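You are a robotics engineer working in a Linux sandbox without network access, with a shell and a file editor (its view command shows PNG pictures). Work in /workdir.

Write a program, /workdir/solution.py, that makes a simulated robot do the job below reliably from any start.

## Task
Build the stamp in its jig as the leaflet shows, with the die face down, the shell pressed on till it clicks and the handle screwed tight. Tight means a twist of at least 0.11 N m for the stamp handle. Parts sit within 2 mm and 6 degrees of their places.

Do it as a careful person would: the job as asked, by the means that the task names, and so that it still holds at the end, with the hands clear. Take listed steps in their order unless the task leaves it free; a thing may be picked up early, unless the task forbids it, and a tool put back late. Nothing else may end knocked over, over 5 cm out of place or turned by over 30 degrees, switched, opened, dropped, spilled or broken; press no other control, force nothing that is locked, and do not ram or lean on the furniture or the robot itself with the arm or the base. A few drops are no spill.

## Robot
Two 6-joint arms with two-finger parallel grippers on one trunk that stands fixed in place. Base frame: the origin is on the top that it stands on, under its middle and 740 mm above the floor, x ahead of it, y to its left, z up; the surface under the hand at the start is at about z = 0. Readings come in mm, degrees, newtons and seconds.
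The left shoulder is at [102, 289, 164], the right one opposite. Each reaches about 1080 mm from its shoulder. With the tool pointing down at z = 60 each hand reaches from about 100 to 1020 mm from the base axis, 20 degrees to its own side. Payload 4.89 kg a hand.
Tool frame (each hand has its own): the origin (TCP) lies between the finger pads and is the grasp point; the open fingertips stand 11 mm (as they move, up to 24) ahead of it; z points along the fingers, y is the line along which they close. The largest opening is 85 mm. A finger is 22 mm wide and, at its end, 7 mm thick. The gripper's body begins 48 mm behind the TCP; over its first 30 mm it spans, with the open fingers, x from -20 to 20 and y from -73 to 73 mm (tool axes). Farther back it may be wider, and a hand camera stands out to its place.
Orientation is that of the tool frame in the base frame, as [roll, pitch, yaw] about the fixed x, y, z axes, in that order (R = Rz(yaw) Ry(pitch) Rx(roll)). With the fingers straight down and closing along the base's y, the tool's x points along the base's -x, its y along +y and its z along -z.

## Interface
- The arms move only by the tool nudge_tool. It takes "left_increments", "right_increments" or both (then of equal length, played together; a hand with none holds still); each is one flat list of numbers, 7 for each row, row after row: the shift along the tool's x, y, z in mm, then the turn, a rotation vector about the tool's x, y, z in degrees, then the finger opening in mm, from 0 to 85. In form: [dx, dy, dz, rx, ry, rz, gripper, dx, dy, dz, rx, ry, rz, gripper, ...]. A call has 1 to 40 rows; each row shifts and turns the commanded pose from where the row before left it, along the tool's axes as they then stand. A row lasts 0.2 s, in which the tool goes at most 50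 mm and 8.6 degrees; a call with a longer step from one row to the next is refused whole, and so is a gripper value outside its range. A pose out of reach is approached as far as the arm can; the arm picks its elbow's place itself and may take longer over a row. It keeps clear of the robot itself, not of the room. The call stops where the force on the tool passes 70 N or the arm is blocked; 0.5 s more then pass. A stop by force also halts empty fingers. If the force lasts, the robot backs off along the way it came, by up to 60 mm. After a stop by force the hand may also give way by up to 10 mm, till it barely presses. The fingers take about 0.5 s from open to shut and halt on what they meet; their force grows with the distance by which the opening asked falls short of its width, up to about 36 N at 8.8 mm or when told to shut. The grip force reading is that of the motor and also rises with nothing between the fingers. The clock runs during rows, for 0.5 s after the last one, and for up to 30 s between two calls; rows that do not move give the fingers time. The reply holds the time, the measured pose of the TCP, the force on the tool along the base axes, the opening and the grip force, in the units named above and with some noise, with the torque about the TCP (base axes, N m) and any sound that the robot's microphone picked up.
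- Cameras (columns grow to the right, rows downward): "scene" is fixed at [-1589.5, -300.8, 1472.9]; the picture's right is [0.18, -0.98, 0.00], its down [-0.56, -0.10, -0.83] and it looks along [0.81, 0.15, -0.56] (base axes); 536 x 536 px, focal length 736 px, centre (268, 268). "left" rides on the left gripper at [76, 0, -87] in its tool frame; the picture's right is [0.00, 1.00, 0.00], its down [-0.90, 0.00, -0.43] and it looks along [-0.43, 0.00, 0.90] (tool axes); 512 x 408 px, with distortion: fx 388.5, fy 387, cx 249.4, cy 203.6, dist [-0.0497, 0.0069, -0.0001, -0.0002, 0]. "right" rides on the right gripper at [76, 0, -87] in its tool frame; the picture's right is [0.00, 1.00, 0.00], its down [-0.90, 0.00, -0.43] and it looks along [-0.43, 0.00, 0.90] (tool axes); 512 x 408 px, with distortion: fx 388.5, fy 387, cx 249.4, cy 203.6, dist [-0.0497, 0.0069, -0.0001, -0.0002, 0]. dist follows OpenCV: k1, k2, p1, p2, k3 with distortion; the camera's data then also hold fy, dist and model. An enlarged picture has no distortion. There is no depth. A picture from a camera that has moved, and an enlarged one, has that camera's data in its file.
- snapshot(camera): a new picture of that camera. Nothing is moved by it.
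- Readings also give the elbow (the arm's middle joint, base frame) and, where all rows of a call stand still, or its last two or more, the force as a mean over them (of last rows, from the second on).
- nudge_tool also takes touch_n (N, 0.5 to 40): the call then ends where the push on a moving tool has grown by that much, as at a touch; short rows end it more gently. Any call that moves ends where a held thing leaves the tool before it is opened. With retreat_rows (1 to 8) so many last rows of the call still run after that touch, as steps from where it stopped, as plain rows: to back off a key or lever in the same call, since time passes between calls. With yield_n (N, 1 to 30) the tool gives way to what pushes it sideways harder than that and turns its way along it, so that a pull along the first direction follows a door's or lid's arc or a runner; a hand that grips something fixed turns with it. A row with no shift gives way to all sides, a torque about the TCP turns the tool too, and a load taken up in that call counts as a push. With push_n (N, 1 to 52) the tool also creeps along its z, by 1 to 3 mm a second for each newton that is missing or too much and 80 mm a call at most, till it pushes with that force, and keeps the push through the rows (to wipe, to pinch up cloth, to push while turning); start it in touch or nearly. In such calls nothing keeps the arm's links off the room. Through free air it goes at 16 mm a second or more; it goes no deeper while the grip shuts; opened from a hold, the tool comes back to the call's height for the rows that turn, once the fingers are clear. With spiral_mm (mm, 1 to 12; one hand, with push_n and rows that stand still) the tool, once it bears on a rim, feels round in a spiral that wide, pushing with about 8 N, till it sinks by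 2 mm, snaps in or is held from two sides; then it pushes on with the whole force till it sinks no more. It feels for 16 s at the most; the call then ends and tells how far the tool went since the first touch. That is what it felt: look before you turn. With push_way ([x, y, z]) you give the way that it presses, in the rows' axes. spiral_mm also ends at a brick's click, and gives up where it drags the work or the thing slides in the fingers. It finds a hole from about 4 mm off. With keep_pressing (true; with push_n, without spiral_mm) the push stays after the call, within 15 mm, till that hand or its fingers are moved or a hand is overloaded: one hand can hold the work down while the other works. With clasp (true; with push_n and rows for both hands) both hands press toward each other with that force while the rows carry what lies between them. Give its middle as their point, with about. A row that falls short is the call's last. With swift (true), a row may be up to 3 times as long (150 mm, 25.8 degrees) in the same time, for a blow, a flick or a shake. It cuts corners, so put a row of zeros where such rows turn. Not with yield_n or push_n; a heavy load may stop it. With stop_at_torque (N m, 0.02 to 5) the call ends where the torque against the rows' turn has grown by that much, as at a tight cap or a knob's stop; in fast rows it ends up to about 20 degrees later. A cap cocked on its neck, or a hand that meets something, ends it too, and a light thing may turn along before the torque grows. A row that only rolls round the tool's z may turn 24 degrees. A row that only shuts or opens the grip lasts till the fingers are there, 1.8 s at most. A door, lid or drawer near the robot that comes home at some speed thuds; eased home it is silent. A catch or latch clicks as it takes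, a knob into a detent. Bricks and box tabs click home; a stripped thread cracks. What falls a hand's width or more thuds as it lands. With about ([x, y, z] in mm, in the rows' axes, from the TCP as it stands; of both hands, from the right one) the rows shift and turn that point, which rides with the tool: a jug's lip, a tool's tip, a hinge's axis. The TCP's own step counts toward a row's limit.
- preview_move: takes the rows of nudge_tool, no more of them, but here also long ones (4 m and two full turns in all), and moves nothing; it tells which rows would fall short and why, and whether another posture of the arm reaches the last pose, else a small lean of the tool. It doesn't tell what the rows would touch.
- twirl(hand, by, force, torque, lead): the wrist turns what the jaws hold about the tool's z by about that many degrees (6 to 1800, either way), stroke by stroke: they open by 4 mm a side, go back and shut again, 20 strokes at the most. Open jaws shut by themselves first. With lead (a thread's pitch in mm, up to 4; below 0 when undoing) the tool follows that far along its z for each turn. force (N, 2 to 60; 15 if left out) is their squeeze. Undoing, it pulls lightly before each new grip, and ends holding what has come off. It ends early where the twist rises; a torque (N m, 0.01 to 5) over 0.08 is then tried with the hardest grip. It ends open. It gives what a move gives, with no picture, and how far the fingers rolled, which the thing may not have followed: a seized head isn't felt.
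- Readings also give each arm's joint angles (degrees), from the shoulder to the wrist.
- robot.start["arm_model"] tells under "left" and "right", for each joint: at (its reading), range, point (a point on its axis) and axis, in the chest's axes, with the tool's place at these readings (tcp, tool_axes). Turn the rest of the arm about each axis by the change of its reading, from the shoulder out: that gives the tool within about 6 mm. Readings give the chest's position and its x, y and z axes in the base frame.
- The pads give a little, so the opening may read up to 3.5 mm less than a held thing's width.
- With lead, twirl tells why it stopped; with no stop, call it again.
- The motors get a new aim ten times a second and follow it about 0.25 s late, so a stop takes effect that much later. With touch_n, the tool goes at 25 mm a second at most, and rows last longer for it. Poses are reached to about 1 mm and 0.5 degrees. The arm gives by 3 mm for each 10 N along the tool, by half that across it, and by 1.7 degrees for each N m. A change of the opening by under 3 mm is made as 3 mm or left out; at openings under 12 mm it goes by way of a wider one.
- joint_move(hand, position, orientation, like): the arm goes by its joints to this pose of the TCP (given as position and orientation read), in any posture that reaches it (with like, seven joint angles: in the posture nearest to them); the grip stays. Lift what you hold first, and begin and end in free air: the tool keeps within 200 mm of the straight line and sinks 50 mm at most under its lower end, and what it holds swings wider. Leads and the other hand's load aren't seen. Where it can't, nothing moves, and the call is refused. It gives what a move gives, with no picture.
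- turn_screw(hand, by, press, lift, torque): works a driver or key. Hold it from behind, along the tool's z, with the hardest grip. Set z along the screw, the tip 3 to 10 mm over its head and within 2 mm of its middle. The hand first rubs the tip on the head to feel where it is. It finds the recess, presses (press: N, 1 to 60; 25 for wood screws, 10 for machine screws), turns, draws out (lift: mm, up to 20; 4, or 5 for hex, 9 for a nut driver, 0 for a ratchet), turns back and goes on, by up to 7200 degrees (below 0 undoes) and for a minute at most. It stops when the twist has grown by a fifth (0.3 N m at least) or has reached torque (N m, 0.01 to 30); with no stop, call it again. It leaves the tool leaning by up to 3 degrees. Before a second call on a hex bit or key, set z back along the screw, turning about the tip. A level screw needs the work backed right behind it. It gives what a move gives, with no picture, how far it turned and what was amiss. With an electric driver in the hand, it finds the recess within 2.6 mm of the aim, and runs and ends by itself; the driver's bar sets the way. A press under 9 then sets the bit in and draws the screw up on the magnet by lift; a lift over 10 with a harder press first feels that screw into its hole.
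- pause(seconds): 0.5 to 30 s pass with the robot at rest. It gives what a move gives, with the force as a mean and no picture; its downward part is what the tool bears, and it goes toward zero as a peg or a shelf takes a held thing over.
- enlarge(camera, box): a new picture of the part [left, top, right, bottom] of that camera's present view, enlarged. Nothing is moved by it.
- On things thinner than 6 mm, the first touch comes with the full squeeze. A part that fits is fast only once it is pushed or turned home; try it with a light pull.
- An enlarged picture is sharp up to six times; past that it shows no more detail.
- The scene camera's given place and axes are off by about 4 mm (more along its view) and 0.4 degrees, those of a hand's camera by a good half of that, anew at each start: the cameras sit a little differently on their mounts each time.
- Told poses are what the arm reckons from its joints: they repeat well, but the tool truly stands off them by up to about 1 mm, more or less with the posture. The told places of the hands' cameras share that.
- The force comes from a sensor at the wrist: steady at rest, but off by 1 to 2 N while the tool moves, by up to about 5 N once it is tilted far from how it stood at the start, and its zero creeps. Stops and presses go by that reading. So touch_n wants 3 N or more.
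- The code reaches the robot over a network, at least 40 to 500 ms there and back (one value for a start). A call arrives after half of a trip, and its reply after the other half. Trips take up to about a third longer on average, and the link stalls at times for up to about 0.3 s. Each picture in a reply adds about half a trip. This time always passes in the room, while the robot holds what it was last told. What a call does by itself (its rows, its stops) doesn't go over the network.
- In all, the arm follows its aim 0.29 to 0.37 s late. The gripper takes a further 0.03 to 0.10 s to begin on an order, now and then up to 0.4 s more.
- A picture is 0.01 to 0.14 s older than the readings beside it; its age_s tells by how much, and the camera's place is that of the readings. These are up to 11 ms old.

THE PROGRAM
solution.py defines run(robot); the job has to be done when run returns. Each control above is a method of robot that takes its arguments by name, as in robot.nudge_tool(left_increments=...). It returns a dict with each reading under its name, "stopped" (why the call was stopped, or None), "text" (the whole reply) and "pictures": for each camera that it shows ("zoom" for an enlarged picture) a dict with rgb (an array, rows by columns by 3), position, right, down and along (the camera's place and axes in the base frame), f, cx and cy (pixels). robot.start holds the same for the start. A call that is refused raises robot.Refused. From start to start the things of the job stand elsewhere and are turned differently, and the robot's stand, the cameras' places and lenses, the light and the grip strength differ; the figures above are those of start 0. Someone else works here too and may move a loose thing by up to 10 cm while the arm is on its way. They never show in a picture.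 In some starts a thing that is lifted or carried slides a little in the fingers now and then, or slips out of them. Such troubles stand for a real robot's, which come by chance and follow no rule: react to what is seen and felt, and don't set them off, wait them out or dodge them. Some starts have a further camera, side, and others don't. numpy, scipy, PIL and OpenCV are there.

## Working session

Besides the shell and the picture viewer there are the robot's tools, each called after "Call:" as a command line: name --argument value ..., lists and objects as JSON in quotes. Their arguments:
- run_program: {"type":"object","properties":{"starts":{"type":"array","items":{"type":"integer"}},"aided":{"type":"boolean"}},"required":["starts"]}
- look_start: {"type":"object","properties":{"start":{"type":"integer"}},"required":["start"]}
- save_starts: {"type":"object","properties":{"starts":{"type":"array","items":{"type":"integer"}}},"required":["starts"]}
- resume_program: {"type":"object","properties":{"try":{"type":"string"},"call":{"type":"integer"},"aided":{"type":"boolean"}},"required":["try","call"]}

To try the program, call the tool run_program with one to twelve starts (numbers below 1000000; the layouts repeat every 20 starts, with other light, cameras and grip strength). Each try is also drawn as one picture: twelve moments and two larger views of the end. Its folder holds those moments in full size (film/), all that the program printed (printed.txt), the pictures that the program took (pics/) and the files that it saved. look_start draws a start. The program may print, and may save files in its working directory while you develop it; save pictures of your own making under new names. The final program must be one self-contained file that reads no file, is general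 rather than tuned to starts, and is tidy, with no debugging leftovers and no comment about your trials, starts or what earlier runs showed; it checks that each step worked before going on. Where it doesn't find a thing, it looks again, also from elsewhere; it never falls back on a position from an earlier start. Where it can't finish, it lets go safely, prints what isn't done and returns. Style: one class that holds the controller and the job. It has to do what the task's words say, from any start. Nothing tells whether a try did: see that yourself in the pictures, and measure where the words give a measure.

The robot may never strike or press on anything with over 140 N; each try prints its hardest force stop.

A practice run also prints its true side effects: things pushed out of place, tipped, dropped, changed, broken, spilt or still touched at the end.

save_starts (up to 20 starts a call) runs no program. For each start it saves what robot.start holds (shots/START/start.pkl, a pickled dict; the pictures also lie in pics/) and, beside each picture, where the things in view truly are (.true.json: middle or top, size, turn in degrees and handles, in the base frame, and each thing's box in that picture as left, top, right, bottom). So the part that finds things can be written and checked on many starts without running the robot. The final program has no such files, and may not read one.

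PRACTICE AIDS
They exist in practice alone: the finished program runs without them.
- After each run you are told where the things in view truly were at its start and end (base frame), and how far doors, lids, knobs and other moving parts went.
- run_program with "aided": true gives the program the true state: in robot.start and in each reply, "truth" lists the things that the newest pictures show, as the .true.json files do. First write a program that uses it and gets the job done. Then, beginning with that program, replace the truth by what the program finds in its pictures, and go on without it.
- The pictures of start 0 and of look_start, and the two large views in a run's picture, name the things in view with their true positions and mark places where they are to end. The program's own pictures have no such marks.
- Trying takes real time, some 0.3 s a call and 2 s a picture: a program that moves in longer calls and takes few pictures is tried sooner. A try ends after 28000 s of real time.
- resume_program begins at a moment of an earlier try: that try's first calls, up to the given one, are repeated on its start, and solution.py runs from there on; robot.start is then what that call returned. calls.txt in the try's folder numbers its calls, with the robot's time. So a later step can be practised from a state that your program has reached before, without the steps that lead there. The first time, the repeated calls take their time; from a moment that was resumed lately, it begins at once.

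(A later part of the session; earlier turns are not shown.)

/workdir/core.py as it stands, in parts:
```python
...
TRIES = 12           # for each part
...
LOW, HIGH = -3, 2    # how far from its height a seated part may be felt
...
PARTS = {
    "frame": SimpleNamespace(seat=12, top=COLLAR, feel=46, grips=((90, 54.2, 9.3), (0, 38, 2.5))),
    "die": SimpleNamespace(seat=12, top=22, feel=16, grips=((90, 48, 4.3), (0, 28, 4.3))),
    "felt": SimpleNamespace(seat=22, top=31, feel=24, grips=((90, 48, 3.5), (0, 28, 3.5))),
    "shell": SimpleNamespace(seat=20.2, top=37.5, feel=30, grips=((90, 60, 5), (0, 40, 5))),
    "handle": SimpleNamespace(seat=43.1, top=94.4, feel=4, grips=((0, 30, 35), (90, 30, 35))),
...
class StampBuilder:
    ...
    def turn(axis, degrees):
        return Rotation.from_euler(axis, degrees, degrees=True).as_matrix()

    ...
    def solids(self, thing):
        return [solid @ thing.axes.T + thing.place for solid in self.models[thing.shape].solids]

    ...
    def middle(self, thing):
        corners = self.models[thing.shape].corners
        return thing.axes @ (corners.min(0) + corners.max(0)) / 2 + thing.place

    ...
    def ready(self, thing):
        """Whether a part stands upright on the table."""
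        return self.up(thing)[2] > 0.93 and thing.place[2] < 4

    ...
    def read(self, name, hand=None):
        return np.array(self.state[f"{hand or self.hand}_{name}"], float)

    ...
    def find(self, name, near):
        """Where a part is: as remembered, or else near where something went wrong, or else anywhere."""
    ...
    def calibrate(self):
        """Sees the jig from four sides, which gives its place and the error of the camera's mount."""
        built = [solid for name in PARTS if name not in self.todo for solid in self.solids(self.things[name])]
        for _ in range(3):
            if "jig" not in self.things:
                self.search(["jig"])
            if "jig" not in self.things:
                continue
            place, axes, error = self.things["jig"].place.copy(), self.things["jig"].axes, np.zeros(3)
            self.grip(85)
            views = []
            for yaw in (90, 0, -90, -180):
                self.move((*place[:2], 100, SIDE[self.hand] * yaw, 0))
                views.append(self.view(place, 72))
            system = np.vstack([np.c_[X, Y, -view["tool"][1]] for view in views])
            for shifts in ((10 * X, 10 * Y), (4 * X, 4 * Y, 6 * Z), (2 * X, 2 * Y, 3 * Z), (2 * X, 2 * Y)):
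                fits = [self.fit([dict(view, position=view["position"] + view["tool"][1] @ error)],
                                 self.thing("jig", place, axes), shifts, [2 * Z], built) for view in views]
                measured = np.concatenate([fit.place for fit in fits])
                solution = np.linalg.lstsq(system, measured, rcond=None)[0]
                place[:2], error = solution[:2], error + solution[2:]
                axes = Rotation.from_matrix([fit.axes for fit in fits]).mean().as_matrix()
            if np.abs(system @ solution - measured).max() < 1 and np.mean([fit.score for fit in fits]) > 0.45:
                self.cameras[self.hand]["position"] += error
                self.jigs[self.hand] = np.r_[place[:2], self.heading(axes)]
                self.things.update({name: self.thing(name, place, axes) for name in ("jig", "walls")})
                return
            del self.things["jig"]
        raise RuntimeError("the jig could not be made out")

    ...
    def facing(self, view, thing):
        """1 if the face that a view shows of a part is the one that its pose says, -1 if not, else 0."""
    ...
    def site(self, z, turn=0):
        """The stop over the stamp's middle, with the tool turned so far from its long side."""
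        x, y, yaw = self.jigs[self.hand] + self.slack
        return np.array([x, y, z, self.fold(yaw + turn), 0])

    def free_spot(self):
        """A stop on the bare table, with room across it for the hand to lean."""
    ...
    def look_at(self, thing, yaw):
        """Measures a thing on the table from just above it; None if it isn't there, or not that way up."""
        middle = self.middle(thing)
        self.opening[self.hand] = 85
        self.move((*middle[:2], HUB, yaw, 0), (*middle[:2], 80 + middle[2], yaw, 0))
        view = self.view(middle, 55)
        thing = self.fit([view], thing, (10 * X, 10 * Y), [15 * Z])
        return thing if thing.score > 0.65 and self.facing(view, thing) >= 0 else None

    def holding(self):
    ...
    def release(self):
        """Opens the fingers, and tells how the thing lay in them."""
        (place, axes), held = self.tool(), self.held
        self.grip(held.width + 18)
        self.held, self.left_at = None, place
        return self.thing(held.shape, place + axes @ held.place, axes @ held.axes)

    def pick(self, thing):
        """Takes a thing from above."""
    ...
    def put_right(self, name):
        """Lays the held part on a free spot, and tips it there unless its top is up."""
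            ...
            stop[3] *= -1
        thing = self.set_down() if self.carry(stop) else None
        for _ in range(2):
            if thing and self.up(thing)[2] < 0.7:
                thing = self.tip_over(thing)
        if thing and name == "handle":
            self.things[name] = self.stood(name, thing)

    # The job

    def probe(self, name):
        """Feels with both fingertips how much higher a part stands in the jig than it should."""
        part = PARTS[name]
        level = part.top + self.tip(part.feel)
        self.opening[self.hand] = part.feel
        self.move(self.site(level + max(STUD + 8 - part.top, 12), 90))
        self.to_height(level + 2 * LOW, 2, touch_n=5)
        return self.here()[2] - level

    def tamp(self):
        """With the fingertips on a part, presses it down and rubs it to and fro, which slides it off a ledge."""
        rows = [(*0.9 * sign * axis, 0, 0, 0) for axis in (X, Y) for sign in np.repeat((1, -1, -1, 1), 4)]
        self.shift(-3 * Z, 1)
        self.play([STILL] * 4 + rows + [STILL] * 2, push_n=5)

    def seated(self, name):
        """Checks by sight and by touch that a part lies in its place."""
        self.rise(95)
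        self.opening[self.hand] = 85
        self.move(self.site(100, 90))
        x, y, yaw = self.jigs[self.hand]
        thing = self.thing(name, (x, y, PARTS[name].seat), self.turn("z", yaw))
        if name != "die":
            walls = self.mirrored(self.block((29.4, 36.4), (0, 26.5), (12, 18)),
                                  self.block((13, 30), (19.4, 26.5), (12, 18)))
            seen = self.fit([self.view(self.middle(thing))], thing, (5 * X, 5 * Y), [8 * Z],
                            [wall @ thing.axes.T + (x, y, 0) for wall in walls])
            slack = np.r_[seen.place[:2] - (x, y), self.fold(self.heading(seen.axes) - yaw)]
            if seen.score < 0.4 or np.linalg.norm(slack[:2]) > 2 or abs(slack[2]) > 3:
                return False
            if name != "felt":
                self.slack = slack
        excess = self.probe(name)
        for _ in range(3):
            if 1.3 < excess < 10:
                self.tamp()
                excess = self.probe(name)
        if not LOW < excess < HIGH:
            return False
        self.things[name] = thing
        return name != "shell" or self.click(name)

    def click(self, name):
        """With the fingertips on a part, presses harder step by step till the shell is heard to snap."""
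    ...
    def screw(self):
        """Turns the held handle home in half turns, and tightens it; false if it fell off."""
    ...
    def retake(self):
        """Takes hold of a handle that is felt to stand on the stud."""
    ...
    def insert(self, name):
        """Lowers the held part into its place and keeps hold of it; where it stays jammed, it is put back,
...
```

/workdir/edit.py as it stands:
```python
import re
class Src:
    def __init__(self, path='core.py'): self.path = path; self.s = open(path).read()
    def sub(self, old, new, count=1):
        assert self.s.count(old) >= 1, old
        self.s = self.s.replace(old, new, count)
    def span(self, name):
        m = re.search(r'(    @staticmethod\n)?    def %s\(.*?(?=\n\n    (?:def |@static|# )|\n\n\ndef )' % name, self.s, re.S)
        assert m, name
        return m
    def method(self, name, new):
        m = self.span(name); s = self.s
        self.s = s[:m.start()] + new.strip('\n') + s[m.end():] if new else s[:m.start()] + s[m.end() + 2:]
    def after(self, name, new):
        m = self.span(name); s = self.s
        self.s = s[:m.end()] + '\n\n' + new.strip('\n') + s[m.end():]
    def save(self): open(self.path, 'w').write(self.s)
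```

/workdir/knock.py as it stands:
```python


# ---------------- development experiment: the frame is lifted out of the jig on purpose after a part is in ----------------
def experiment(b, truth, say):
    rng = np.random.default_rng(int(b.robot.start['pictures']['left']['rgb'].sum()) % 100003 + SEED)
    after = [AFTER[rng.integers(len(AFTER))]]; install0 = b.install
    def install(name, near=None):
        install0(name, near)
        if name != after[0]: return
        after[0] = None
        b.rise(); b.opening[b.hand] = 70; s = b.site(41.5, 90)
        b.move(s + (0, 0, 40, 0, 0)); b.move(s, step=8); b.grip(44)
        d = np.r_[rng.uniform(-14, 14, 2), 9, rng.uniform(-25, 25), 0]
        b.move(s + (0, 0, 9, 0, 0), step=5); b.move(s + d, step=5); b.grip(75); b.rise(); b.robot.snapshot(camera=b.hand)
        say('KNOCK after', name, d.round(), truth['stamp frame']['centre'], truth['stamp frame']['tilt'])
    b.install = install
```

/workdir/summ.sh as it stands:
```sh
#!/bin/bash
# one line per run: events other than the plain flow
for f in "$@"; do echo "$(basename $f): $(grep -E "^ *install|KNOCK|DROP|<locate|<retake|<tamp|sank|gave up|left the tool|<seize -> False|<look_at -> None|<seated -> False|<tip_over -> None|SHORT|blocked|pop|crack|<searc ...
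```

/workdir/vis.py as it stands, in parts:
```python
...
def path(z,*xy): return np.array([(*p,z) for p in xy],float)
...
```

Call:
run_program --starts '[700,702,704,705,708,709,712,713,717]' --aided true

```text
start 700: the program ran to its end; ended at 976 s after 468 calls; force stops 0; side effects: none; picture: runs/061_start700/film.png
truly, at the start (base frame, mm): stamp frame middle [397.0, 38.0, 8.0], turned -32.0 degrees; stamp die middle [400.0, 161.0, 5.0], turned -108.0 degrees; ink felt middle [212.0, 164.0, 5.0], turned -149.0 degrees; stamp shell middle [213.0, -141.0, 14.0], turned -159.0 degrees; stamp handle middle [164.0, 83.0, 14.0], turned 84.0 degrees; leaflet middle [571.0, 75.0, 133.0], turned -87.0 degrees; pack of photo paper middle [612.0, 607.0, 39.0], turned -93.0 degrees; pack of photo paper middle [610.0, 610.0, 13.0], turned -86.0 degrees; box of label rolls middle [650.0, -500.0, 31.0], turned -97.0 degrees
truly, at the end (base frame, mm): stamp frame middle [290.0, 50.0, 20.0], turned -91.0 degrees; stamp die middle [290.0, 50.0, 17.0], turned -91.0 degrees; ink felt middle [290.0, 50.0, 27.0], turned -91.0 degrees; stamp shell middle [290.0, 50.0, 33.0], turned -91.0 degrees; stamp handle middle [290.0, 50.0, 66.0], turned -70.0 degrees; leaflet middle [571.0, 75.0, 133.0], turned -87.0 degrees
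The stamp is built.

start 702: the program ran to its end; ended at 846 s after 413 calls; force stops 0; side effects: none; picture: runs/061_start702/film.png
truly, at the start (base frame, mm): stamp frame middle [364.0, -183.0, 8.0], turned -37.0 degrees; stamp die middle [219.0, 137.0, 5.0], turned -94.0 degrees; ink felt middle [295.0, 175.0, 5.0], turned 61.0 degrees; stamp shell middle [206.0, 12.0, 14.0], turned -12.0 degrees; stamp handle middle [223.0, -155.0, 14.0], turned 115.0 degrees; leaflet middle [635.0, -72.0, 133.0], turned -86.0 degrees; pack of photo paper middle [662.0, 557.0, 39.0], turned -93.0 degrees
truly, at the end (base frame, mm): stamp frame middle [340.0, -1.0, 20.0], turned -90.0 degrees; stamp die middle [341.0, -1.0, 17.0], turned -90.0 degrees; ink felt middle [341.0, -1.0, 27.0], turned 90.0 degrees; stamp shell middle [340.0, -1.0, 33.0], turned -90.0 degrees; stamp handle middle [340.0, -1.0, 66.0], turned -74.0 degrees; leaflet middle [635.0, -72.0, 133.0], turned -86.0 degrees
The stamp is built.

start 704: the program ran to its end; ended at 927 s after 470 calls; force stops 0; side effects: none; picture: runs/061_start704/film.png
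truly, at the start (base frame, mm): stamp frame middle [230.0, 94.0, 8.0], turned 131.0 degrees; stamp die middle [418.0, -46.0, 5.0], turned -133.0 degrees; ink felt middle [202.0, 210.0, 5.0], turned -12.0 degrees; stamp shell middle [222.0, -88.0, 14.0], turned -59.0 degrees; stamp handle middle [322.0, -245.0, 14.0], turned 172.0 degrees; box of label rolls middle [700.0, -500.0, 31.0], turned -97.0 degrees; leaflet middle [626.0, 32.0, 133.0], turned -86.0 degrees
truly, at the end (base frame, mm): stamp frame middle [340.0, 50.0, 20.0], turned 90.0 degrees; stamp shell middle [340.0, 50.0, 33.0], turned -90.0 degrees; stamp handle middle [340.0, 50.0, 66.0], turned 125.0 degrees; leaflet middle [626.0, 32.0, 133.0], turned -86.0 degrees
The stamp is built.

start 705: the program ran to its end; ended at 817 s after 447 calls; force stops 0; side effects: none; picture: runs/061_start705/film.png
truly, at the start (base frame, mm): stamp frame middle [128.0, 130.0, 8.0], turned -45.0 degrees; stamp die middle [174.0, 46.0, 5.0], turned -138.0 degrees; ink felt middle [336.0, 142.0, 5.0], turned 155.0 degrees; stamp shell middle [146.0, -47.0, 14.0], turned 97.0 degrees; stamp handle middle [325.0, -167.0, 14.0], turned 134.0 degrees; leaflet middle [607.0, -75.0, 133.0], turned -95.0 degrees; pack of photo paper middle [612.0, 557.0, 39.0], turned -93.0 degrees; pack of photo paper middle [610.0, 560.0, 13.0], turned -86.0 degrees; box of label rolls middle [650.0, -550.0, 31.0], turned -97.0 degrees
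truly, at the end (base frame, mm): stamp frame middle [290.0, 0.0, 20.0], turned -91.0 degrees; stamp die middle [290.0, 0.0, 17.0], turned -91.0 degrees; ink felt middle [290.0, 0.0, 27.0], turned 89.0 degrees; stamp shell middle [290.0, 0.0, 33.0], turned 89.0 degrees; stamp handle middle [290.0, 0.0, 66.0], turned -59.0 degrees; leaflet middle [607.0, -75.0, 133.0], turned -95.0 degrees
The stamp is built.

start 708: the program ran to its end; ended at 1207 s after 538 calls; force stops 0; side effects: none; picture: runs/061_start708/film.png
truly, at the start (base frame, mm): stamp frame middle [287.0, 76.0, 8.0], turned -22.0 degrees; stamp die middle [382.0, 69.0, 5.0], turned -30.0 degrees; ink felt middle [326.0, 143.0, 5.0], turned 154.0 degrees; stamp shell middle [466.0, 17.0, 14.0], turned 171.0 degrees; stamp handle middle [262.0, -160.0, 14.0], turned -12.0 degrees; leaflet middle [638.0, -168.0, 133.0], turned -90.0 degrees; pack of photo paper middle [662.0, 507.0, 39.0], turned -93.0 degrees; box of label rolls middle [700.0, -600.0, 31.0], turned -97.0 degrees
truly, at the end (base frame, mm): stamp frame middle [340.0, -50.0, 20.0], turned 89.0 degrees; stamp shell middle [340.0, -50.0, 33.0], turned 89.0 degrees; stamp handle middle [340.0, -50.0, 66.0], turned -77.0 degrees; leaflet middle [638.0, -168.0, 133.0], turned -90.0 degrees
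The stamp is built.

start 709: the program ran to its end; ended at 961 s after 575 calls; force stops 0; side effects: none; picture: runs/061_start709/film.png
truly, at the start (base frame, mm): stamp frame middle [337.0, 129.0, 8.0], turned -83.0 degrees; stamp die middle [185.0, 45.0, 5.0], turned 167.0 degrees; ink felt middle [467.0, 110.0, 5.0], turned -78.0 degrees; stamp shell middle [370.0, -154.0, 14.0], turned -42.0 degrees; stamp handle middle [235.0, -47.0, 14.0], turned -82.0 degrees; leaflet middle [648.0, 33.0, 133.0], turned -90.0 degrees; pack of photo paper middle [662.0, 557.0, 39.0], turned -93.0 degrees; pack of photo paper middle [660.0, 560.0, 13.0], turned -86.0 degrees
truly, at the end (base frame, mm): stamp frame middle [340.0, 0.0, 20.0], turned -91.0 degrees; ink felt middle [340.0, 1.0, 27.0], turned 89.0 degrees; stamp shell middle [340.0, 0.0, 33.0], turned -91.0 degrees; stamp handle middle [340.0, 0.0, 66.0], turned -75.0 degrees; leaflet middle [648.0, 33.0, 133.0], turned -90.0 degrees
The stamp is built.

start 712: the program ran to its end; ended at 647 s after 284 calls; force stops 0; side effects: none; picture: runs/061_start712/film.png
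truly, at the start (base frame, mm): stamp frame middle [288.0, 120.0, 8.0], turned -146.0 degrees; stamp die middle [291.0, 12.0, 5.0], turned -141.0 degrees; ink felt middle [394.0, -246.0, 5.0], turned -114.0 degrees; stamp shell middle [227.0, -190.0, 14.0], turned -145.0 degrees; stamp handle middle [420.0, -43.0, 14.0], turned -125.0 degrees; leaflet middle [647.0, -2.0, 133.0], turned -94.0 degrees; box of label rolls middle [700.0, -650.0, 31.0], turned -97.0 degrees
truly, at the end (base frame, mm): stamp frame middle [340.0, -100.0, 20.0], turned -91.0 degrees; stamp die middle [340.0, -100.0, 17.0], turned -91.0 degrees; ink felt middle [340.0, -100.0, 27.0], turned -91.0 degrees; stamp shell middle [340.0, -100.0, 33.0], turned -91.0 degrees; stamp handle middle [340.0, -100.0, 66.0], turned 113.0 degrees; leaflet middle [647.0, -2.0, 133.0], turned -94.0 degrees
The stamp is built.

start 713: the program ran to its end; ended at 879 s after 465 calls; force stops 0; side effects: none; picture: runs/061_start713/film.png
truly, at the start (base frame, mm): stamp shell middle [207.0, -145.0, 14.0], turned -37.0 degrees; stamp handle middle [436.0, -88.0, 14.0], turned -124.0 degrees; leaflet middle [610.0, -91.0, 133.0], turned -91.0 degrees; box of label rolls middle [650.0, -600.0, 31.0], turned -97.0 degrees
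truly, at the end (base frame, mm): stamp frame middle [290.0, -51.0, 20.0], turned -90.0 degrees; stamp shell middle [290.0, -51.0, 33.0], turned -90.0 degrees; stamp handle middle [290.0, -51.0, 66.0], turned -79.0 degrees; leaflet middle [610.0, -91.0, 133.0], turned -91.0 degrees
The stamp is built.

start 717: the program ran to its end; ended at 853 s after 441 calls; force stops 0; side effects: none; picture: runs/061_start717/film.png
truly, at the start (base frame, mm): stamp shell middle [293.0, -207.0, 14.0], turned 84.0 degrees; leaflet middle [615.0, -50.0, 133.0], turned -106.0 degrees; box of label rolls middle [700.0, -550.0, 31.0], turned -97.0 degrees
truly, at the end (base frame, mm): stamp frame middle [340.0, 1.0, 20.0], turned -90.0 degrees; stamp shell middle [340.0, 1.0, 33.0], turned 90.0 degrees; stamp handle middle [340.0, 1.0, 66.0], turned -67.0 degrees; leaflet middle [615.0, -50.0, 133.0], turned -106.0 degrees
The stamp is built.
```

```bash
cd /workdir; ./summ.sh runs/061_*; for r in runs/061_*; do echo == $r; awk '/KNOCK/{k=1; print} k&&/^ +install\(frame/{p=1} p&&/<install/{p=0} p&&/fit <|<locate|<seated|<probe|BADGE/{print}' $r/log.txt | cut -c1-190; done
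```

```text
061_start700: s cal |fr s slip cF L15 slip cF L0 Kfr |di spiral L0 x |fr L10 L0 L0 miss s cal |fe |sh |ha 
061_start702: s cal |fr s spiral |di Kdi |fe slip cF L0 tamp tamp tamp x |fr L11 L0 L0 |sh |ha 
061_start704: s cal |fr s Kfr |di L0 x |fr L9 L0 L0 |fe |sh miss L0 |ha slip cF L0 
061_start705: s cal |fr s slip Kfr |di L0 x |fr L0 L0 slip cF L0 L0 |fe |sh slip |ha 
061_start708: s cal |fr s miss L0 |di slip cF x L27 L0 Kdi |fe L0 tamp tamp tamp x |fr L18 L0 L0 |sh slip cF L0 |ha 
061_start709: s cal |fr s slip cF x L16 L0 Kfr |di L0 x |fr L17 L0 L0 |fe slip cF x L0 L0 slip |sh slip |ha 
061_start712: s cal |fr s |di |fe Kfe |sh spiral |ha 
061_start713: s cal |fr s miss L0 |di Kdi |fe L0 tamp tamp tamp x |fr L4 L0 L0 |sh spiral |ha 
061_start717: s cal |fr s Kfr |di L0 x |fr L0 L0 L0 |fe |sh miss L0 |ha 
== runs/061_start700
KNOCK after frame [ -4.   3.   9. -11.   0.] [287.0, 52.0, 25.0] 13
    <locate -> <shape=frame place=[284.4,49.7,13.6] score=0.61 yaw=-88.9 tilt=9> @[315.2,-4.4,130.2,115.1,-0.3] w=84.8 true [286,49,23] y-89.0 t10 
    <locate -> <shape=frame place=[320.2,-151.1,0] score=0.84 yaw=179.8> @[346.3,-214.1,129.7,115,0.2] w=85.3 true [320,-151,8] y0.0 t0 
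        fit <shape=frame place=[320.2,-151.2,0] score=0.81 yaw=179.8> from [320.2,-151.1,0] true [320,-151,8] y0.0 t0 #194
      fit <shape=frame place=[290.2,49.2,12] score=0.9 yaw=89.9> from [289.9,49.8,12] true [290,49,20] y-90.0 t0 #204
      <probe -> 0.29 @[290.8,49.7,49.7,-0.1,-0.2] w=45.9  
    <seated -> True @[290.8,49.7,49.7,-0.1,-0.2] w=45.9 true [290,49,20] y-90.0 t0 
== runs/061_start702
KNOCK after die [  1. -12.   9.  21.   0.] [341.0, -11.0, 24.0] 8
    <locate -> <shape=frame place=[347,-21.9,17.4] score=0.57 yaw=110.4 tilt=11> @[365.7,-54.9,130,115.1,-0] w=85.1 true [346,-20,26] y-70.0 t11 
    <locate -> <shape=frame place=[140.4,134.6,0] score=0.65 yaw=89.9> @[199.7,109.5,130.2,170,-0.1] w=85.1 true [140,135,8] y-90.0 t0 
        fit <shape=frame place=[139.9,134.2,0] score=0.66 yaw=90> from [140.4,134.6,0] true [140,135,8] y-90.0 t0 #179
      <probe -> -0.36 @[339.9,-0.6,45.6,0.2,0.1] w=16.3  
    <seated -> True @[339.9,-0.6,45.6,0.2,0.1] w=16.3 true [341,0,17] y-90.0 t0 
== runs/061_start704
KNOCK after frame [ -6. -13.   9.  17.   0.] [334.0, 37.0, 26.0] 0
    <locate -> <shape=frame place=[336.2,36.3,15.6] score=0.62 yaw=109.9 tilt=9> @[366.1,-5.2,129.4,115,-0.1] w=84.9 true [336,38,25] y111.0 t9 
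    <locate -> <shape=frame place=[160.2,49,0] score=0.76 yaw=-0.34> @[220.4,31.3,129.9,169.8,-0.2] w=85.2 true [160,49,8] y180.0 t0 
        fit <shape=frame place=[159.9,48.9,0] score=0.81 yaw=-0.2> from [160.2,49,0] true [160,49,8] y180.0 t0 #142
      fit <shape=frame place=[339.9,49.7,12] score=0.9 yaw=90.1> from [340.4,49.7,12] true [340,50,20] y90.0 t0 #157
      <probe -> -0.01 @[340,49.6,49.4,0.2,-0] w=45.9  
    <seated -> True @[340,49.6,49.4,0.2,-0] w=45.9 true [340,50,20] y90.0 t0 
== runs/061_start705
KNOCK after frame [-13.   9.   9.   1.   0.] [277.0, 9.0, 26.0] 0
    <locate -> <shape=frame place=[278.7,11.7,16.6] score=0.65 yaw=98.5> @[315.2,-54,130.4,114.9,-0.1] w=85.2 true [278,11,26] y-82.0 t0 
    <locate -> <shape=frame place=[219.5,201.3,0] score=0.82 yaw=-179.2> @[246.1,146,130.3,114.7,0.2] w=84.9 true [220,200,8] y-179.0 t0 
        fit <shape=frame place=[219.3,201.2,0] score=0.86 yaw=-179.4> from [219.5,201.3,0] true [220,200,8] y-179.0 t0 #174
    <locate -> <shape=frame place=[250.4,114.6,0] score=0.72 yaw=38.9> @[284.6,33.9,129.8,114.9,-0] w=84.9 true [250,114,8] y-141.0 t0 
        fit <shape=frame place=[250.4,114.3,0] score=0.85 yaw=38.8> from [250.4,114.6,0] true [250,114,8] y-141.0 t0 #200
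      fit <shape=frame place=[290.4,0.12,12] score=0.91 yaw=90.2> from [290.1,0.35,12] true [290,0,20] y-90.0 t0 #211
      <probe -> 0.59 @[291,0.3,50,-0.2,-0.1] w=45.9  
    <seated -> True @[291,0.3,50,-0.2,-0.1] w=45.9 true [291,0,20] y-90.0 t0 
== runs/061_start708
KNOCK after die [ -8.   8.   9. -17.   0.] [333.0, -43.0, 26.0] 0
    <locate -> <shape=frame place=[319,-50.5,17.5] score=0.56 yaw=-90 tilt=19> @[365.9,-104.3,130.6,114.7,-0.2] w=85.2 true [321,-51,26] y-90.0 t18 
    <locate -> <shape=frame place=[199.5,84.9,0] score=0.6 yaw=0.6> @[224.3,25.1,129.9,114.9,-0.1] w=85.2 true [199,85,8] y0.0 t0 
        fit <shape=frame place=[199.1,84.9,0] score=0.66 yaw=0.41> from [199.5,84.9,0] true [199,85,8] y0.0 t0 #269
      <probe -> 0.04 @[340.9,-49.8,46,0,-0] w=15.6  
    <seated -> True @[340.9,-49.8,46,0,-0] w=15.6 true [340,-50,17] y90.0 t0 
== runs/061_start709
KNOCK after frame [9. 4. 9. 5. 0.] [350.0, 4.0, 26.0] 0
    <locate -> <shape=frame place=[359.5,-0.72,16] score=0.63 yaw=-89.2 tilt=16> @[364.9,-54.9,130.1,114.8,0.2] w=85.0 true [357,0,25] y-89.0 t17 
    <locate -> <shape=frame place=[360.2,228.5,0] score=0.81 yaw=-179.7> @[385.6,166.1,130,115.2,-0.1] w=85.3 true [360,229,8] y180.0 t0 
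        fit <shape=frame place=[360,228.8,0] score=0.81 yaw=-179.7> from [360.2,228.5,0] true [360,229,8] y180.0 t0 #268
      fit <shape=frame place=[340,-0.12,12] score=0.93 yaw=90.5> from [339.7,-0.35,12] true [340,0,20] y-90.0 t0 #285
      <probe -> -0.51 @[340.8,-0.1,48.9,0.6,-0] w=46.1  
    <seated -> True @[340.8,-0.1,48.9,0.6,-0] w=46.1 true [341,1,20] y-90.0 t0 
== runs/061_start712
KNOCK after felt [-0.  3.  9.  1.  0.] [340.0, -98.0, 23.0] 6
== runs/061_start713
KNOCK after die [-4.  1.  9. 17.  0.] [287.0, -49.0, 26.0] 0
    <locate -> <shape=frame place=[286.1,-45.6,15.5] score=0.51 yaw=99.7 tilt=4> @[315.2,-104.1,130.4,115,-0.2] w=85.0 true [286,-46,25] y100.0 t4 
    <locate -> <shape=frame place=[200.8,79.5,0] score=0.62 yaw=0.37> @[224.9,25.9,130.8,114.9,0.2] w=85.0 true [201,79,8] y-180.0 t0 
        fit <shape=frame place=[200.4,79.4,0] score=0.68 yaw=0.21> from [200.8,79.5,0] true [201,79,8] y-180.0 t0 #198
      <probe -> -0.26 @[289.1,-49.5,45.7,0,0] w=16.0  
    <seated -> True @[289.1,-49.5,45.7,0,0] w=16.0 true [291,-49,17] y-90.0 t0 
== runs/061_start717
KNOCK after frame [ -0.   5.   9. -18.   0.] [340.0, 5.0, 26.0] 0
    <locate -> <shape=frame place=[336.2,7.7,16.9] score=0.63 yaw=74.1> @[365.6,-53.9,130.3,114.6,0.2] w=84.8 true [336,8,26] y74.0 t0 
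    <locate -> <shape=frame place=[260.6,160.3,0] score=0.75 yaw=-0.08> @[285.7,105,129.7,115,0.1] w=85.3 true [261,160,8] y0.0 t0 
        fit <shape=frame place=[260.9,160.2,0] score=0.82 yaw=-0.37> from [260.6,160.3,0] true [261,160,8] y0.0 t0 #188
      fit <shape=frame place=[340.5,-0.29,12] score=0.9 yaw=89.8> from [340,-0.11,12] true [340,0,20] y-90.0 t0 #203
      <probe -> -0.01 @[340.3,-0.4,49.4,-0.3,-0.4] w=46.1  
    <seated -> True @[340.3,-0.4,49.4,-0.3,-0.4] w=46.1 true [340,0,20] y-90.0 t0 
```

```bash
cd /workdir; cat > /tmp/e.py <<'EOF'
import sys; sys.path.insert(0, '/workdir')
from edit import Src
s = Src()
s.method('install', '''
    def mend(self):
        """Checks what is built; a frame that was dislodged goes back into the jig with what lies in it."""
        if not self.seated(self.built()[-1]):
            self.todo.insert(0, "frame")
            self.slack = np.zeros(3)
            self.install("frame", self.site(0)[:3])

    def install(self, name, near=None):
        """Works on a part, as it is found to lie, till it is in its place."""
        top = self.built()[-1] if name == "frame" and self.built() else name
        for attempt in range(TRIES):
            thing = self.find(name, near)
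            if attempt and name in ("die", "felt", "shell") and self.ready(thing):
                self.things[name] = thing
                self.mend()
                thing = self.things.pop(name, thing)
            self.left_at = self.middle(thing)
            picked = self.pick(thing)
            if picked and self.held.proper:
                self.insert(name)
            elif picked:
                self.put_right(name)
            if self.held and name != "handle":
                self.release()
            at_jig = np.hypot(*(self.left_at - self.site(0)[:3])[:2]) < 45
            if name == "handle":
                done = (self.held or at_jig and self.retake()) and self.screw()
            else:
                done = at_jig and self.seated(top)
            if done:
                self.things[name] = self.home(name)
                self.todo.remove(name)
                return
            near = self.left_at if name not in self.things and (picked or near is None) else None
        raise RuntimeError(f"the {name} would not go into its place")
''')
s.sub('''    # The job

''', '''    # The job

    def built(self):
        return [name for name in PARTS if name not in self.todo]

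    def home(self, name):
        """A part as it is to lie in the jig."""
        x, y, yaw = self.jigs[self.hand]
        return self.thing(name, (x, y, PARTS[name].seat), self.turn("z", yaw))

''')
s.sub('''        x, y, yaw = self.jigs[self.hand]
        thing = self.thing(name, (x, y, PARTS[name].seat), self.turn("z", yaw))
        if name != "die":
''', '''        if name != "die":
            (x, y, yaw), thing = self.jigs[self.hand], self.home(name)
''')
s.sub('''            if seen.score < 0.4 or np.linalg.norm(slack[:2]) > 2 or abs(slack[2]) > 3:
''', '''            if seen.score < (0.4 if name == "felt" else 0.65) or np.linalg.norm(slack[:2]) > 2 or abs(slack[2]) > 3:
''')
s.sub('''        if not LOW < excess < HIGH:
            return False
        self.things[name] = thing
        return name != "shell" or self.click(name)
''', '''        return LOW < excess < HIGH and (name != "shell" or self.click(name))
''')
s.sub('''        built = [solid for name in PARTS if name not in self.todo for solid in self.solids(self.things[name])]
''', '''        built = [solid for name in self.built() for solid in self.solids(self.things[name])]
''')
s.sub('''        return thing if thing.score > 0.65 and self.facing(view, thing) >= 0 else None
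''', '''        filled = thing.shape == "frame" and self.built()
        return thing if thing.score > (0.45 if filled else 0.65) and self.facing(view, thing) >= 0 else None
''')
s.save()
EOF
python /tmp/e.py; awk 'length>120{print FILENAME": "FNR}' core.py
(cat core.py; echo "SEED = 2; AFTER = ['die', 'felt', 'felt']"; cat knock.py dev.py) > solution.py; python -c "import ast;ast.parse(open('solution.py').read())"
```

```text
(no output)
```

Call:
run_program --starts '[701,703,706,707,710,711,714,715,716,718]' --aided true

```text
start 701: the program ran to its end; ended at 785 s after 400 calls; force stops 0; side effects: none; picture: runs/062_start701/film.png
truly, at the start (base frame, mm): leaflet middle [630.0, 107.0, 133.0], turned -88.0 degrees; pack of photo paper middle [662.0, 557.0, 39.0], turned -93.0 degrees; pack of photo paper middle [660.0, 560.0, 13.0], turned -86.0 degrees
truly, at the end (base frame, mm): stamp frame middle [340.0, 0.0, 20.0], turned 89.0 degrees; stamp shell middle [340.0, 0.0, 33.0], turned -91.0 degrees; stamp handle middle [340.0, 0.0, 66.0], turned 118.0 degrees; leaflet middle [630.0, 107.0, 133.0], turned -88.0 degrees
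The stamp is built.

start 703: the program ran to its end; ended at 1250 s after 635 calls; force stops 0; side effects: none; picture: runs/062_start703/film.png
truly, at the start (base frame, mm): stamp frame middle [211.0, -190.0, 8.0], turned 18.0 degrees; stamp die middle [274.0, 231.0, 5.0], turned 75.0 degrees; ink felt middle [354.0, -150.0, 5.0], turned -32.0 degrees; stamp shell middle [45.0, -110.0, 14.0], turned -151.0 degrees; stamp handle middle [72.0, -261.0, 14.0], turned -84.0 degrees; leaflet middle [544.0, -32.0, 133.0], turned -88.0 degrees; box of label rolls middle [600.0, -600.0, 31.0], turned -97.0 degrees
truly, at the end (base frame, mm): stamp shell middle [240.0, -51.0, 33.0], turned -90.0 degrees; stamp handle middle [240.0, -51.0, 66.0], turned -84.0 degrees; leaflet middle [544.0, -32.0, 133.0], turned -88.0 degrees
The stamp is built.

start 706: the program ran to its end; ended at 889 s after 408 calls; force stops 0; side effects: none; picture: runs/062_start706/film.png
truly, at the start (base frame, mm): stamp frame middle [270.0, -147.0, 8.0], turned 179.0 degrees; stamp die middle [377.0, 198.0, 5.0], turned -58.0 degrees; ink felt middle [131.0, 84.0, 5.0], turned -154.0 degrees; stamp shell middle [392.0, -59.0, 14.0], turned -168.0 degrees; stamp handle middle [381.0, -222.0, 14.0], turned 33.0 degrees; leaflet middle [592.0, -63.0, 133.0], turned -99.0 degrees; box of label rolls middle [650.0, -550.0, 31.0], turned -97.0 degrees; pack of photo paper middle [612.0, 557.0, 39.0], turned -93.0 degrees; pack of photo paper middle [610.0, 560.0, 13.0], turned -86.0 degrees
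truly, at the end (base frame, mm): stamp frame middle [290.0, 0.0, 20.0], turned -91.0 degrees; stamp die middle [290.0, 0.0, 17.0], turned 89.0 degrees; ink felt middle [290.0, 0.0, 27.0], turned -91.0 degrees; stamp shell middle [290.0, 0.0, 33.0], turned -91.0 degrees; stamp handle middle [290.0, 0.0, 66.0], turned -63.0 degrees; leaflet middle [592.0, -63.0, 133.0], turned -99.0 degrees
The stamp is built.

start 707: the program ran to its end; ended at 669 s after 326 calls; force stops 0; side effects: none; picture: runs/062_start707/film.png
truly, at the start (base frame, mm): stamp frame middle [293.0, -92.0, 8.0], turned -22.0 degrees; stamp die middle [313.0, 197.0, 5.0], turned -15.0 degrees; ink felt middle [437.0, 344.0, 5.0], turned 114.0 degrees; stamp shell middle [404.0, 208.0, 14.0], turned -130.0 degrees; stamp handle middle [362.0, -110.0, 14.0], turned 170.0 degrees; leaflet middle [633.0, 218.0, 133.0], turned -80.0 degrees; pack of photo paper middle [662.0, 657.0, 39.0], turned -93.0 degrees; pack of photo paper middle [660.0, 660.0, 13.0], turned -86.0 degrees
truly, at the end (base frame, mm): stamp frame middle [340.0, 100.0, 20.0], turned -91.0 degrees; stamp die middle [340.0, 100.0, 17.0], turned -91.0 degrees; ink felt middle [340.0, 100.0, 27.0], turned 89.0 degrees; stamp shell middle [340.0, 100.0, 33.0], turned -91.0 degrees; stamp handle middle [340.0, 100.0, 66.0], turned -83.0 degrees; leaflet middle [633.0, 218.0, 133.0], turned -80.0 degrees
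The stamp is built.

start 710: the program ran to its end; ended at 807 s after 405 calls; force stops 0; side effects: none; picture: runs/062_start710/film.png
truly, at the start (base frame, mm): stamp frame middle [312.0, -225.0, 8.0], turned -56.0 degrees; stamp die middle [472.0, 160.0, 5.0], turned 12.0 degrees; ink felt middle [220.0, 219.0, 5.0], turned 6.0 degrees; stamp shell middle [221.0, -193.0, 14.0], turned 121.0 degrees; stamp handle middle [395.0, -274.0, 14.0], turned -30.0 degrees; leaflet middle [605.0, -134.0, 133.0], turned -85.0 degrees; box of label rolls middle [700.0, -650.0, 31.0], turned -97.0 degrees
truly, at the end (base frame, mm): stamp frame middle [341.0, -99.0, 20.0], turned 90.0 degrees; stamp die middle [341.0, -100.0, 17.0], turned -90.0 degrees; ink felt middle [341.0, -99.0, 27.0], turned 90.0 degrees; stamp shell middle [341.0, -99.0, 33.0], turned 90.0 degrees; stamp handle middle [341.0, -99.0, 66.0], turned 108.0 degrees; leaflet middle [605.0, -134.0, 133.0], turned -85.0 degrees
The stamp is built.

start 711: the program ran to its end; ended at 1560 s after 812 calls; force stops 0; side effects: none; picture: runs/062_start711/film.png
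truly, at the start (base frame, mm): stamp frame middle [135.0, 64.0, 8.0], turned 113.0 degrees; stamp die middle [414.0, 315.0, 5.0], turned -33.0 degrees; ink felt middle [147.0, 157.0, 5.0], turned -37.0 degrees; stamp shell middle [206.0, -240.0, 14.0], turned -130.0 degrees; stamp handle middle [230.0, -130.0, 14.0], turned -130.0 degrees; leaflet middle [503.0, -134.0, 133.0], turned -91.0 degrees; pack of photo paper middle [562.0, 557.0, 39.0], turned -93.0 degrees; pack of photo paper middle [560.0, 560.0, 13.0], turned -86.0 degrees
truly, at the end (base frame, mm): stamp frame middle [240.0, 0.0, 20.0], turned 89.0 degrees; stamp die middle [240.0, 0.0, 17.0], turned -91.0 degrees; ink felt middle [241.0, 0.0, 27.0], turned -91.0 degrees; stamp shell middle [240.0, 0.0, 33.0], turned -91.0 degrees; stamp handle middle [240.0, 0.0, 66.0], turned -69.0 degrees; leaflet middle [503.0, -134.0, 133.0], turned -91.0 degrees
The stamp is built.

start 714: the program ran to its end; ended at 1058 s after 509 calls; force stops 0; side effects: none; picture: runs/062_start714/film.png
truly, at the start (base frame, mm): stamp frame middle [470.0, 98.0, 8.0], turned 113.0 degrees; stamp die middle [238.0, 66.0, 5.0], turned 71.0 degrees; ink felt middle [243.0, 304.0, 5.0], turned -9.0 degrees; stamp shell middle [471.0, -72.0, 14.0], turned -43.0 degrees; stamp handle middle [307.0, -117.0, 14.0], turned -164.0 degrees; leaflet middle [641.0, -117.0, 133.0], turned -85.0 degrees
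truly, at the end (base frame, mm): stamp frame middle [340.0, 0.0, 20.0], turned -91.0 degrees; stamp die middle [340.0, 0.0, 17.0], turned -91.0 degrees; ink felt middle [340.0, 0.0, 27.0], turned -91.0 degrees; stamp shell middle [340.0, 0.0, 33.0], turned -91.0 degrees; stamp handle middle [340.0, 0.0, 66.0], turned 104.0 degrees; leaflet middle [641.0, -117.0, 133.0], turned -85.0 degrees
The stamp is built.

start 715: the program ran to its end; ended at 930 s after 427 calls; force stops 0; side effects: none; picture: runs/062_start715/film.png
truly, at the start (base frame, mm): stamp frame middle [354.0, 30.0, 8.0], turned -160.0 degrees; stamp die middle [179.0, 76.0, 5.0], turned -39.0 degrees; ink felt middle [304.0, -190.0, 5.0], turned 17.0 degrees; stamp shell middle [238.0, -261.0, 14.0], turned 78.0 degrees; stamp handle middle [111.0, -52.0, 14.0], turned 150.0 degrees; box of label rolls middle [600.0, -650.0, 31.0], turned -97.0 degrees; leaflet middle [514.0, -130.0, 133.0], turned -92.0 degrees
truly, at the end (base frame, mm): stamp frame middle [240.0, -100.0, 20.0], turned -91.0 degrees; stamp shell middle [240.0, -100.0, 33.0], turned 89.0 degrees; stamp handle middle [240.0, -100.0, 66.0], turned -83.0 degrees; leaflet middle [514.0, -130.0, 133.0], turned -92.0 degrees
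The stamp is built.

start 716: the program ran to its end; ended at 1317 s after 607 calls; force stops 0; side effects: none; picture: runs/062_start716/film.png
truly, at the start (base frame, mm): stamp frame middle [138.0, 52.0, 8.0], turned -71.0 degrees; stamp die middle [436.0, 160.0, 5.0], turned 90.0 degrees; ink felt middle [271.0, 107.0, 5.0], turned -32.0 degrees; stamp shell middle [383.0, -89.0, 14.0], turned -67.0 degrees; stamp handle middle [216.0, -166.0, 14.0], turned 96.0 degrees; leaflet middle [557.0, -138.0, 133.0], turned -98.0 degrees; pack of photo paper middle [612.0, 507.0, 39.0], turned -93.0 degrees; pack of photo paper middle [610.0, 510.0, 13.0], turned -86.0 degrees; box of label rolls middle [650.0, -600.0, 31.0], turned -97.0 degrees
truly, at the end (base frame, mm): stamp frame middle [290.0, -50.0, 20.0], turned 89.0 degrees; stamp die middle [290.0, -50.0, 17.0], turned -91.0 degrees; ink felt middle [290.0, -50.0, 27.0], turned -91.0 degrees; stamp shell middle [290.0, -50.0, 33.0], turned -91.0 degrees; stamp handle middle [290.0, -50.0, 66.0], turned -92.0 degrees; leaflet middle [557.0, -138.0, 133.0], turned -98.0 degrees
The stamp is built.

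start 718: the program ran to its end; ended at 797 s after 336 calls; force stops 0; side effects: none; picture: runs/062_start718/film.png
truly, at the start (base frame, mm): stamp frame middle [266.0, 71.0, 8.0], turned -22.0 degrees; stamp die middle [363.0, 229.0, 5.0], turned 127.0 degrees; ink felt middle [395.0, -126.0, 5.0], turned -38.0 degrees; stamp shell middle [419.0, -268.0, 14.0], turned -33.0 degrees; stamp handle middle [239.0, -133.0, 14.0], turned 11.0 degrees; leaflet middle [586.0, -3.0, 133.0], turned -87.0 degrees; box of label rolls middle [700.0, -550.0, 31.0], turned -97.0 degrees
truly, at the end (base frame, mm): stamp frame middle [340.0, 0.0, 20.0], turned -90.0 degrees; stamp shell middle [340.0, 0.0, 33.0], turned -90.0 degrees; stamp handle middle [340.0, 0.0, 66.0], turned -76.0 degrees; leaflet middle [586.0, -3.0, 133.0], turned -87.0 degrees
The stamp is built.
```

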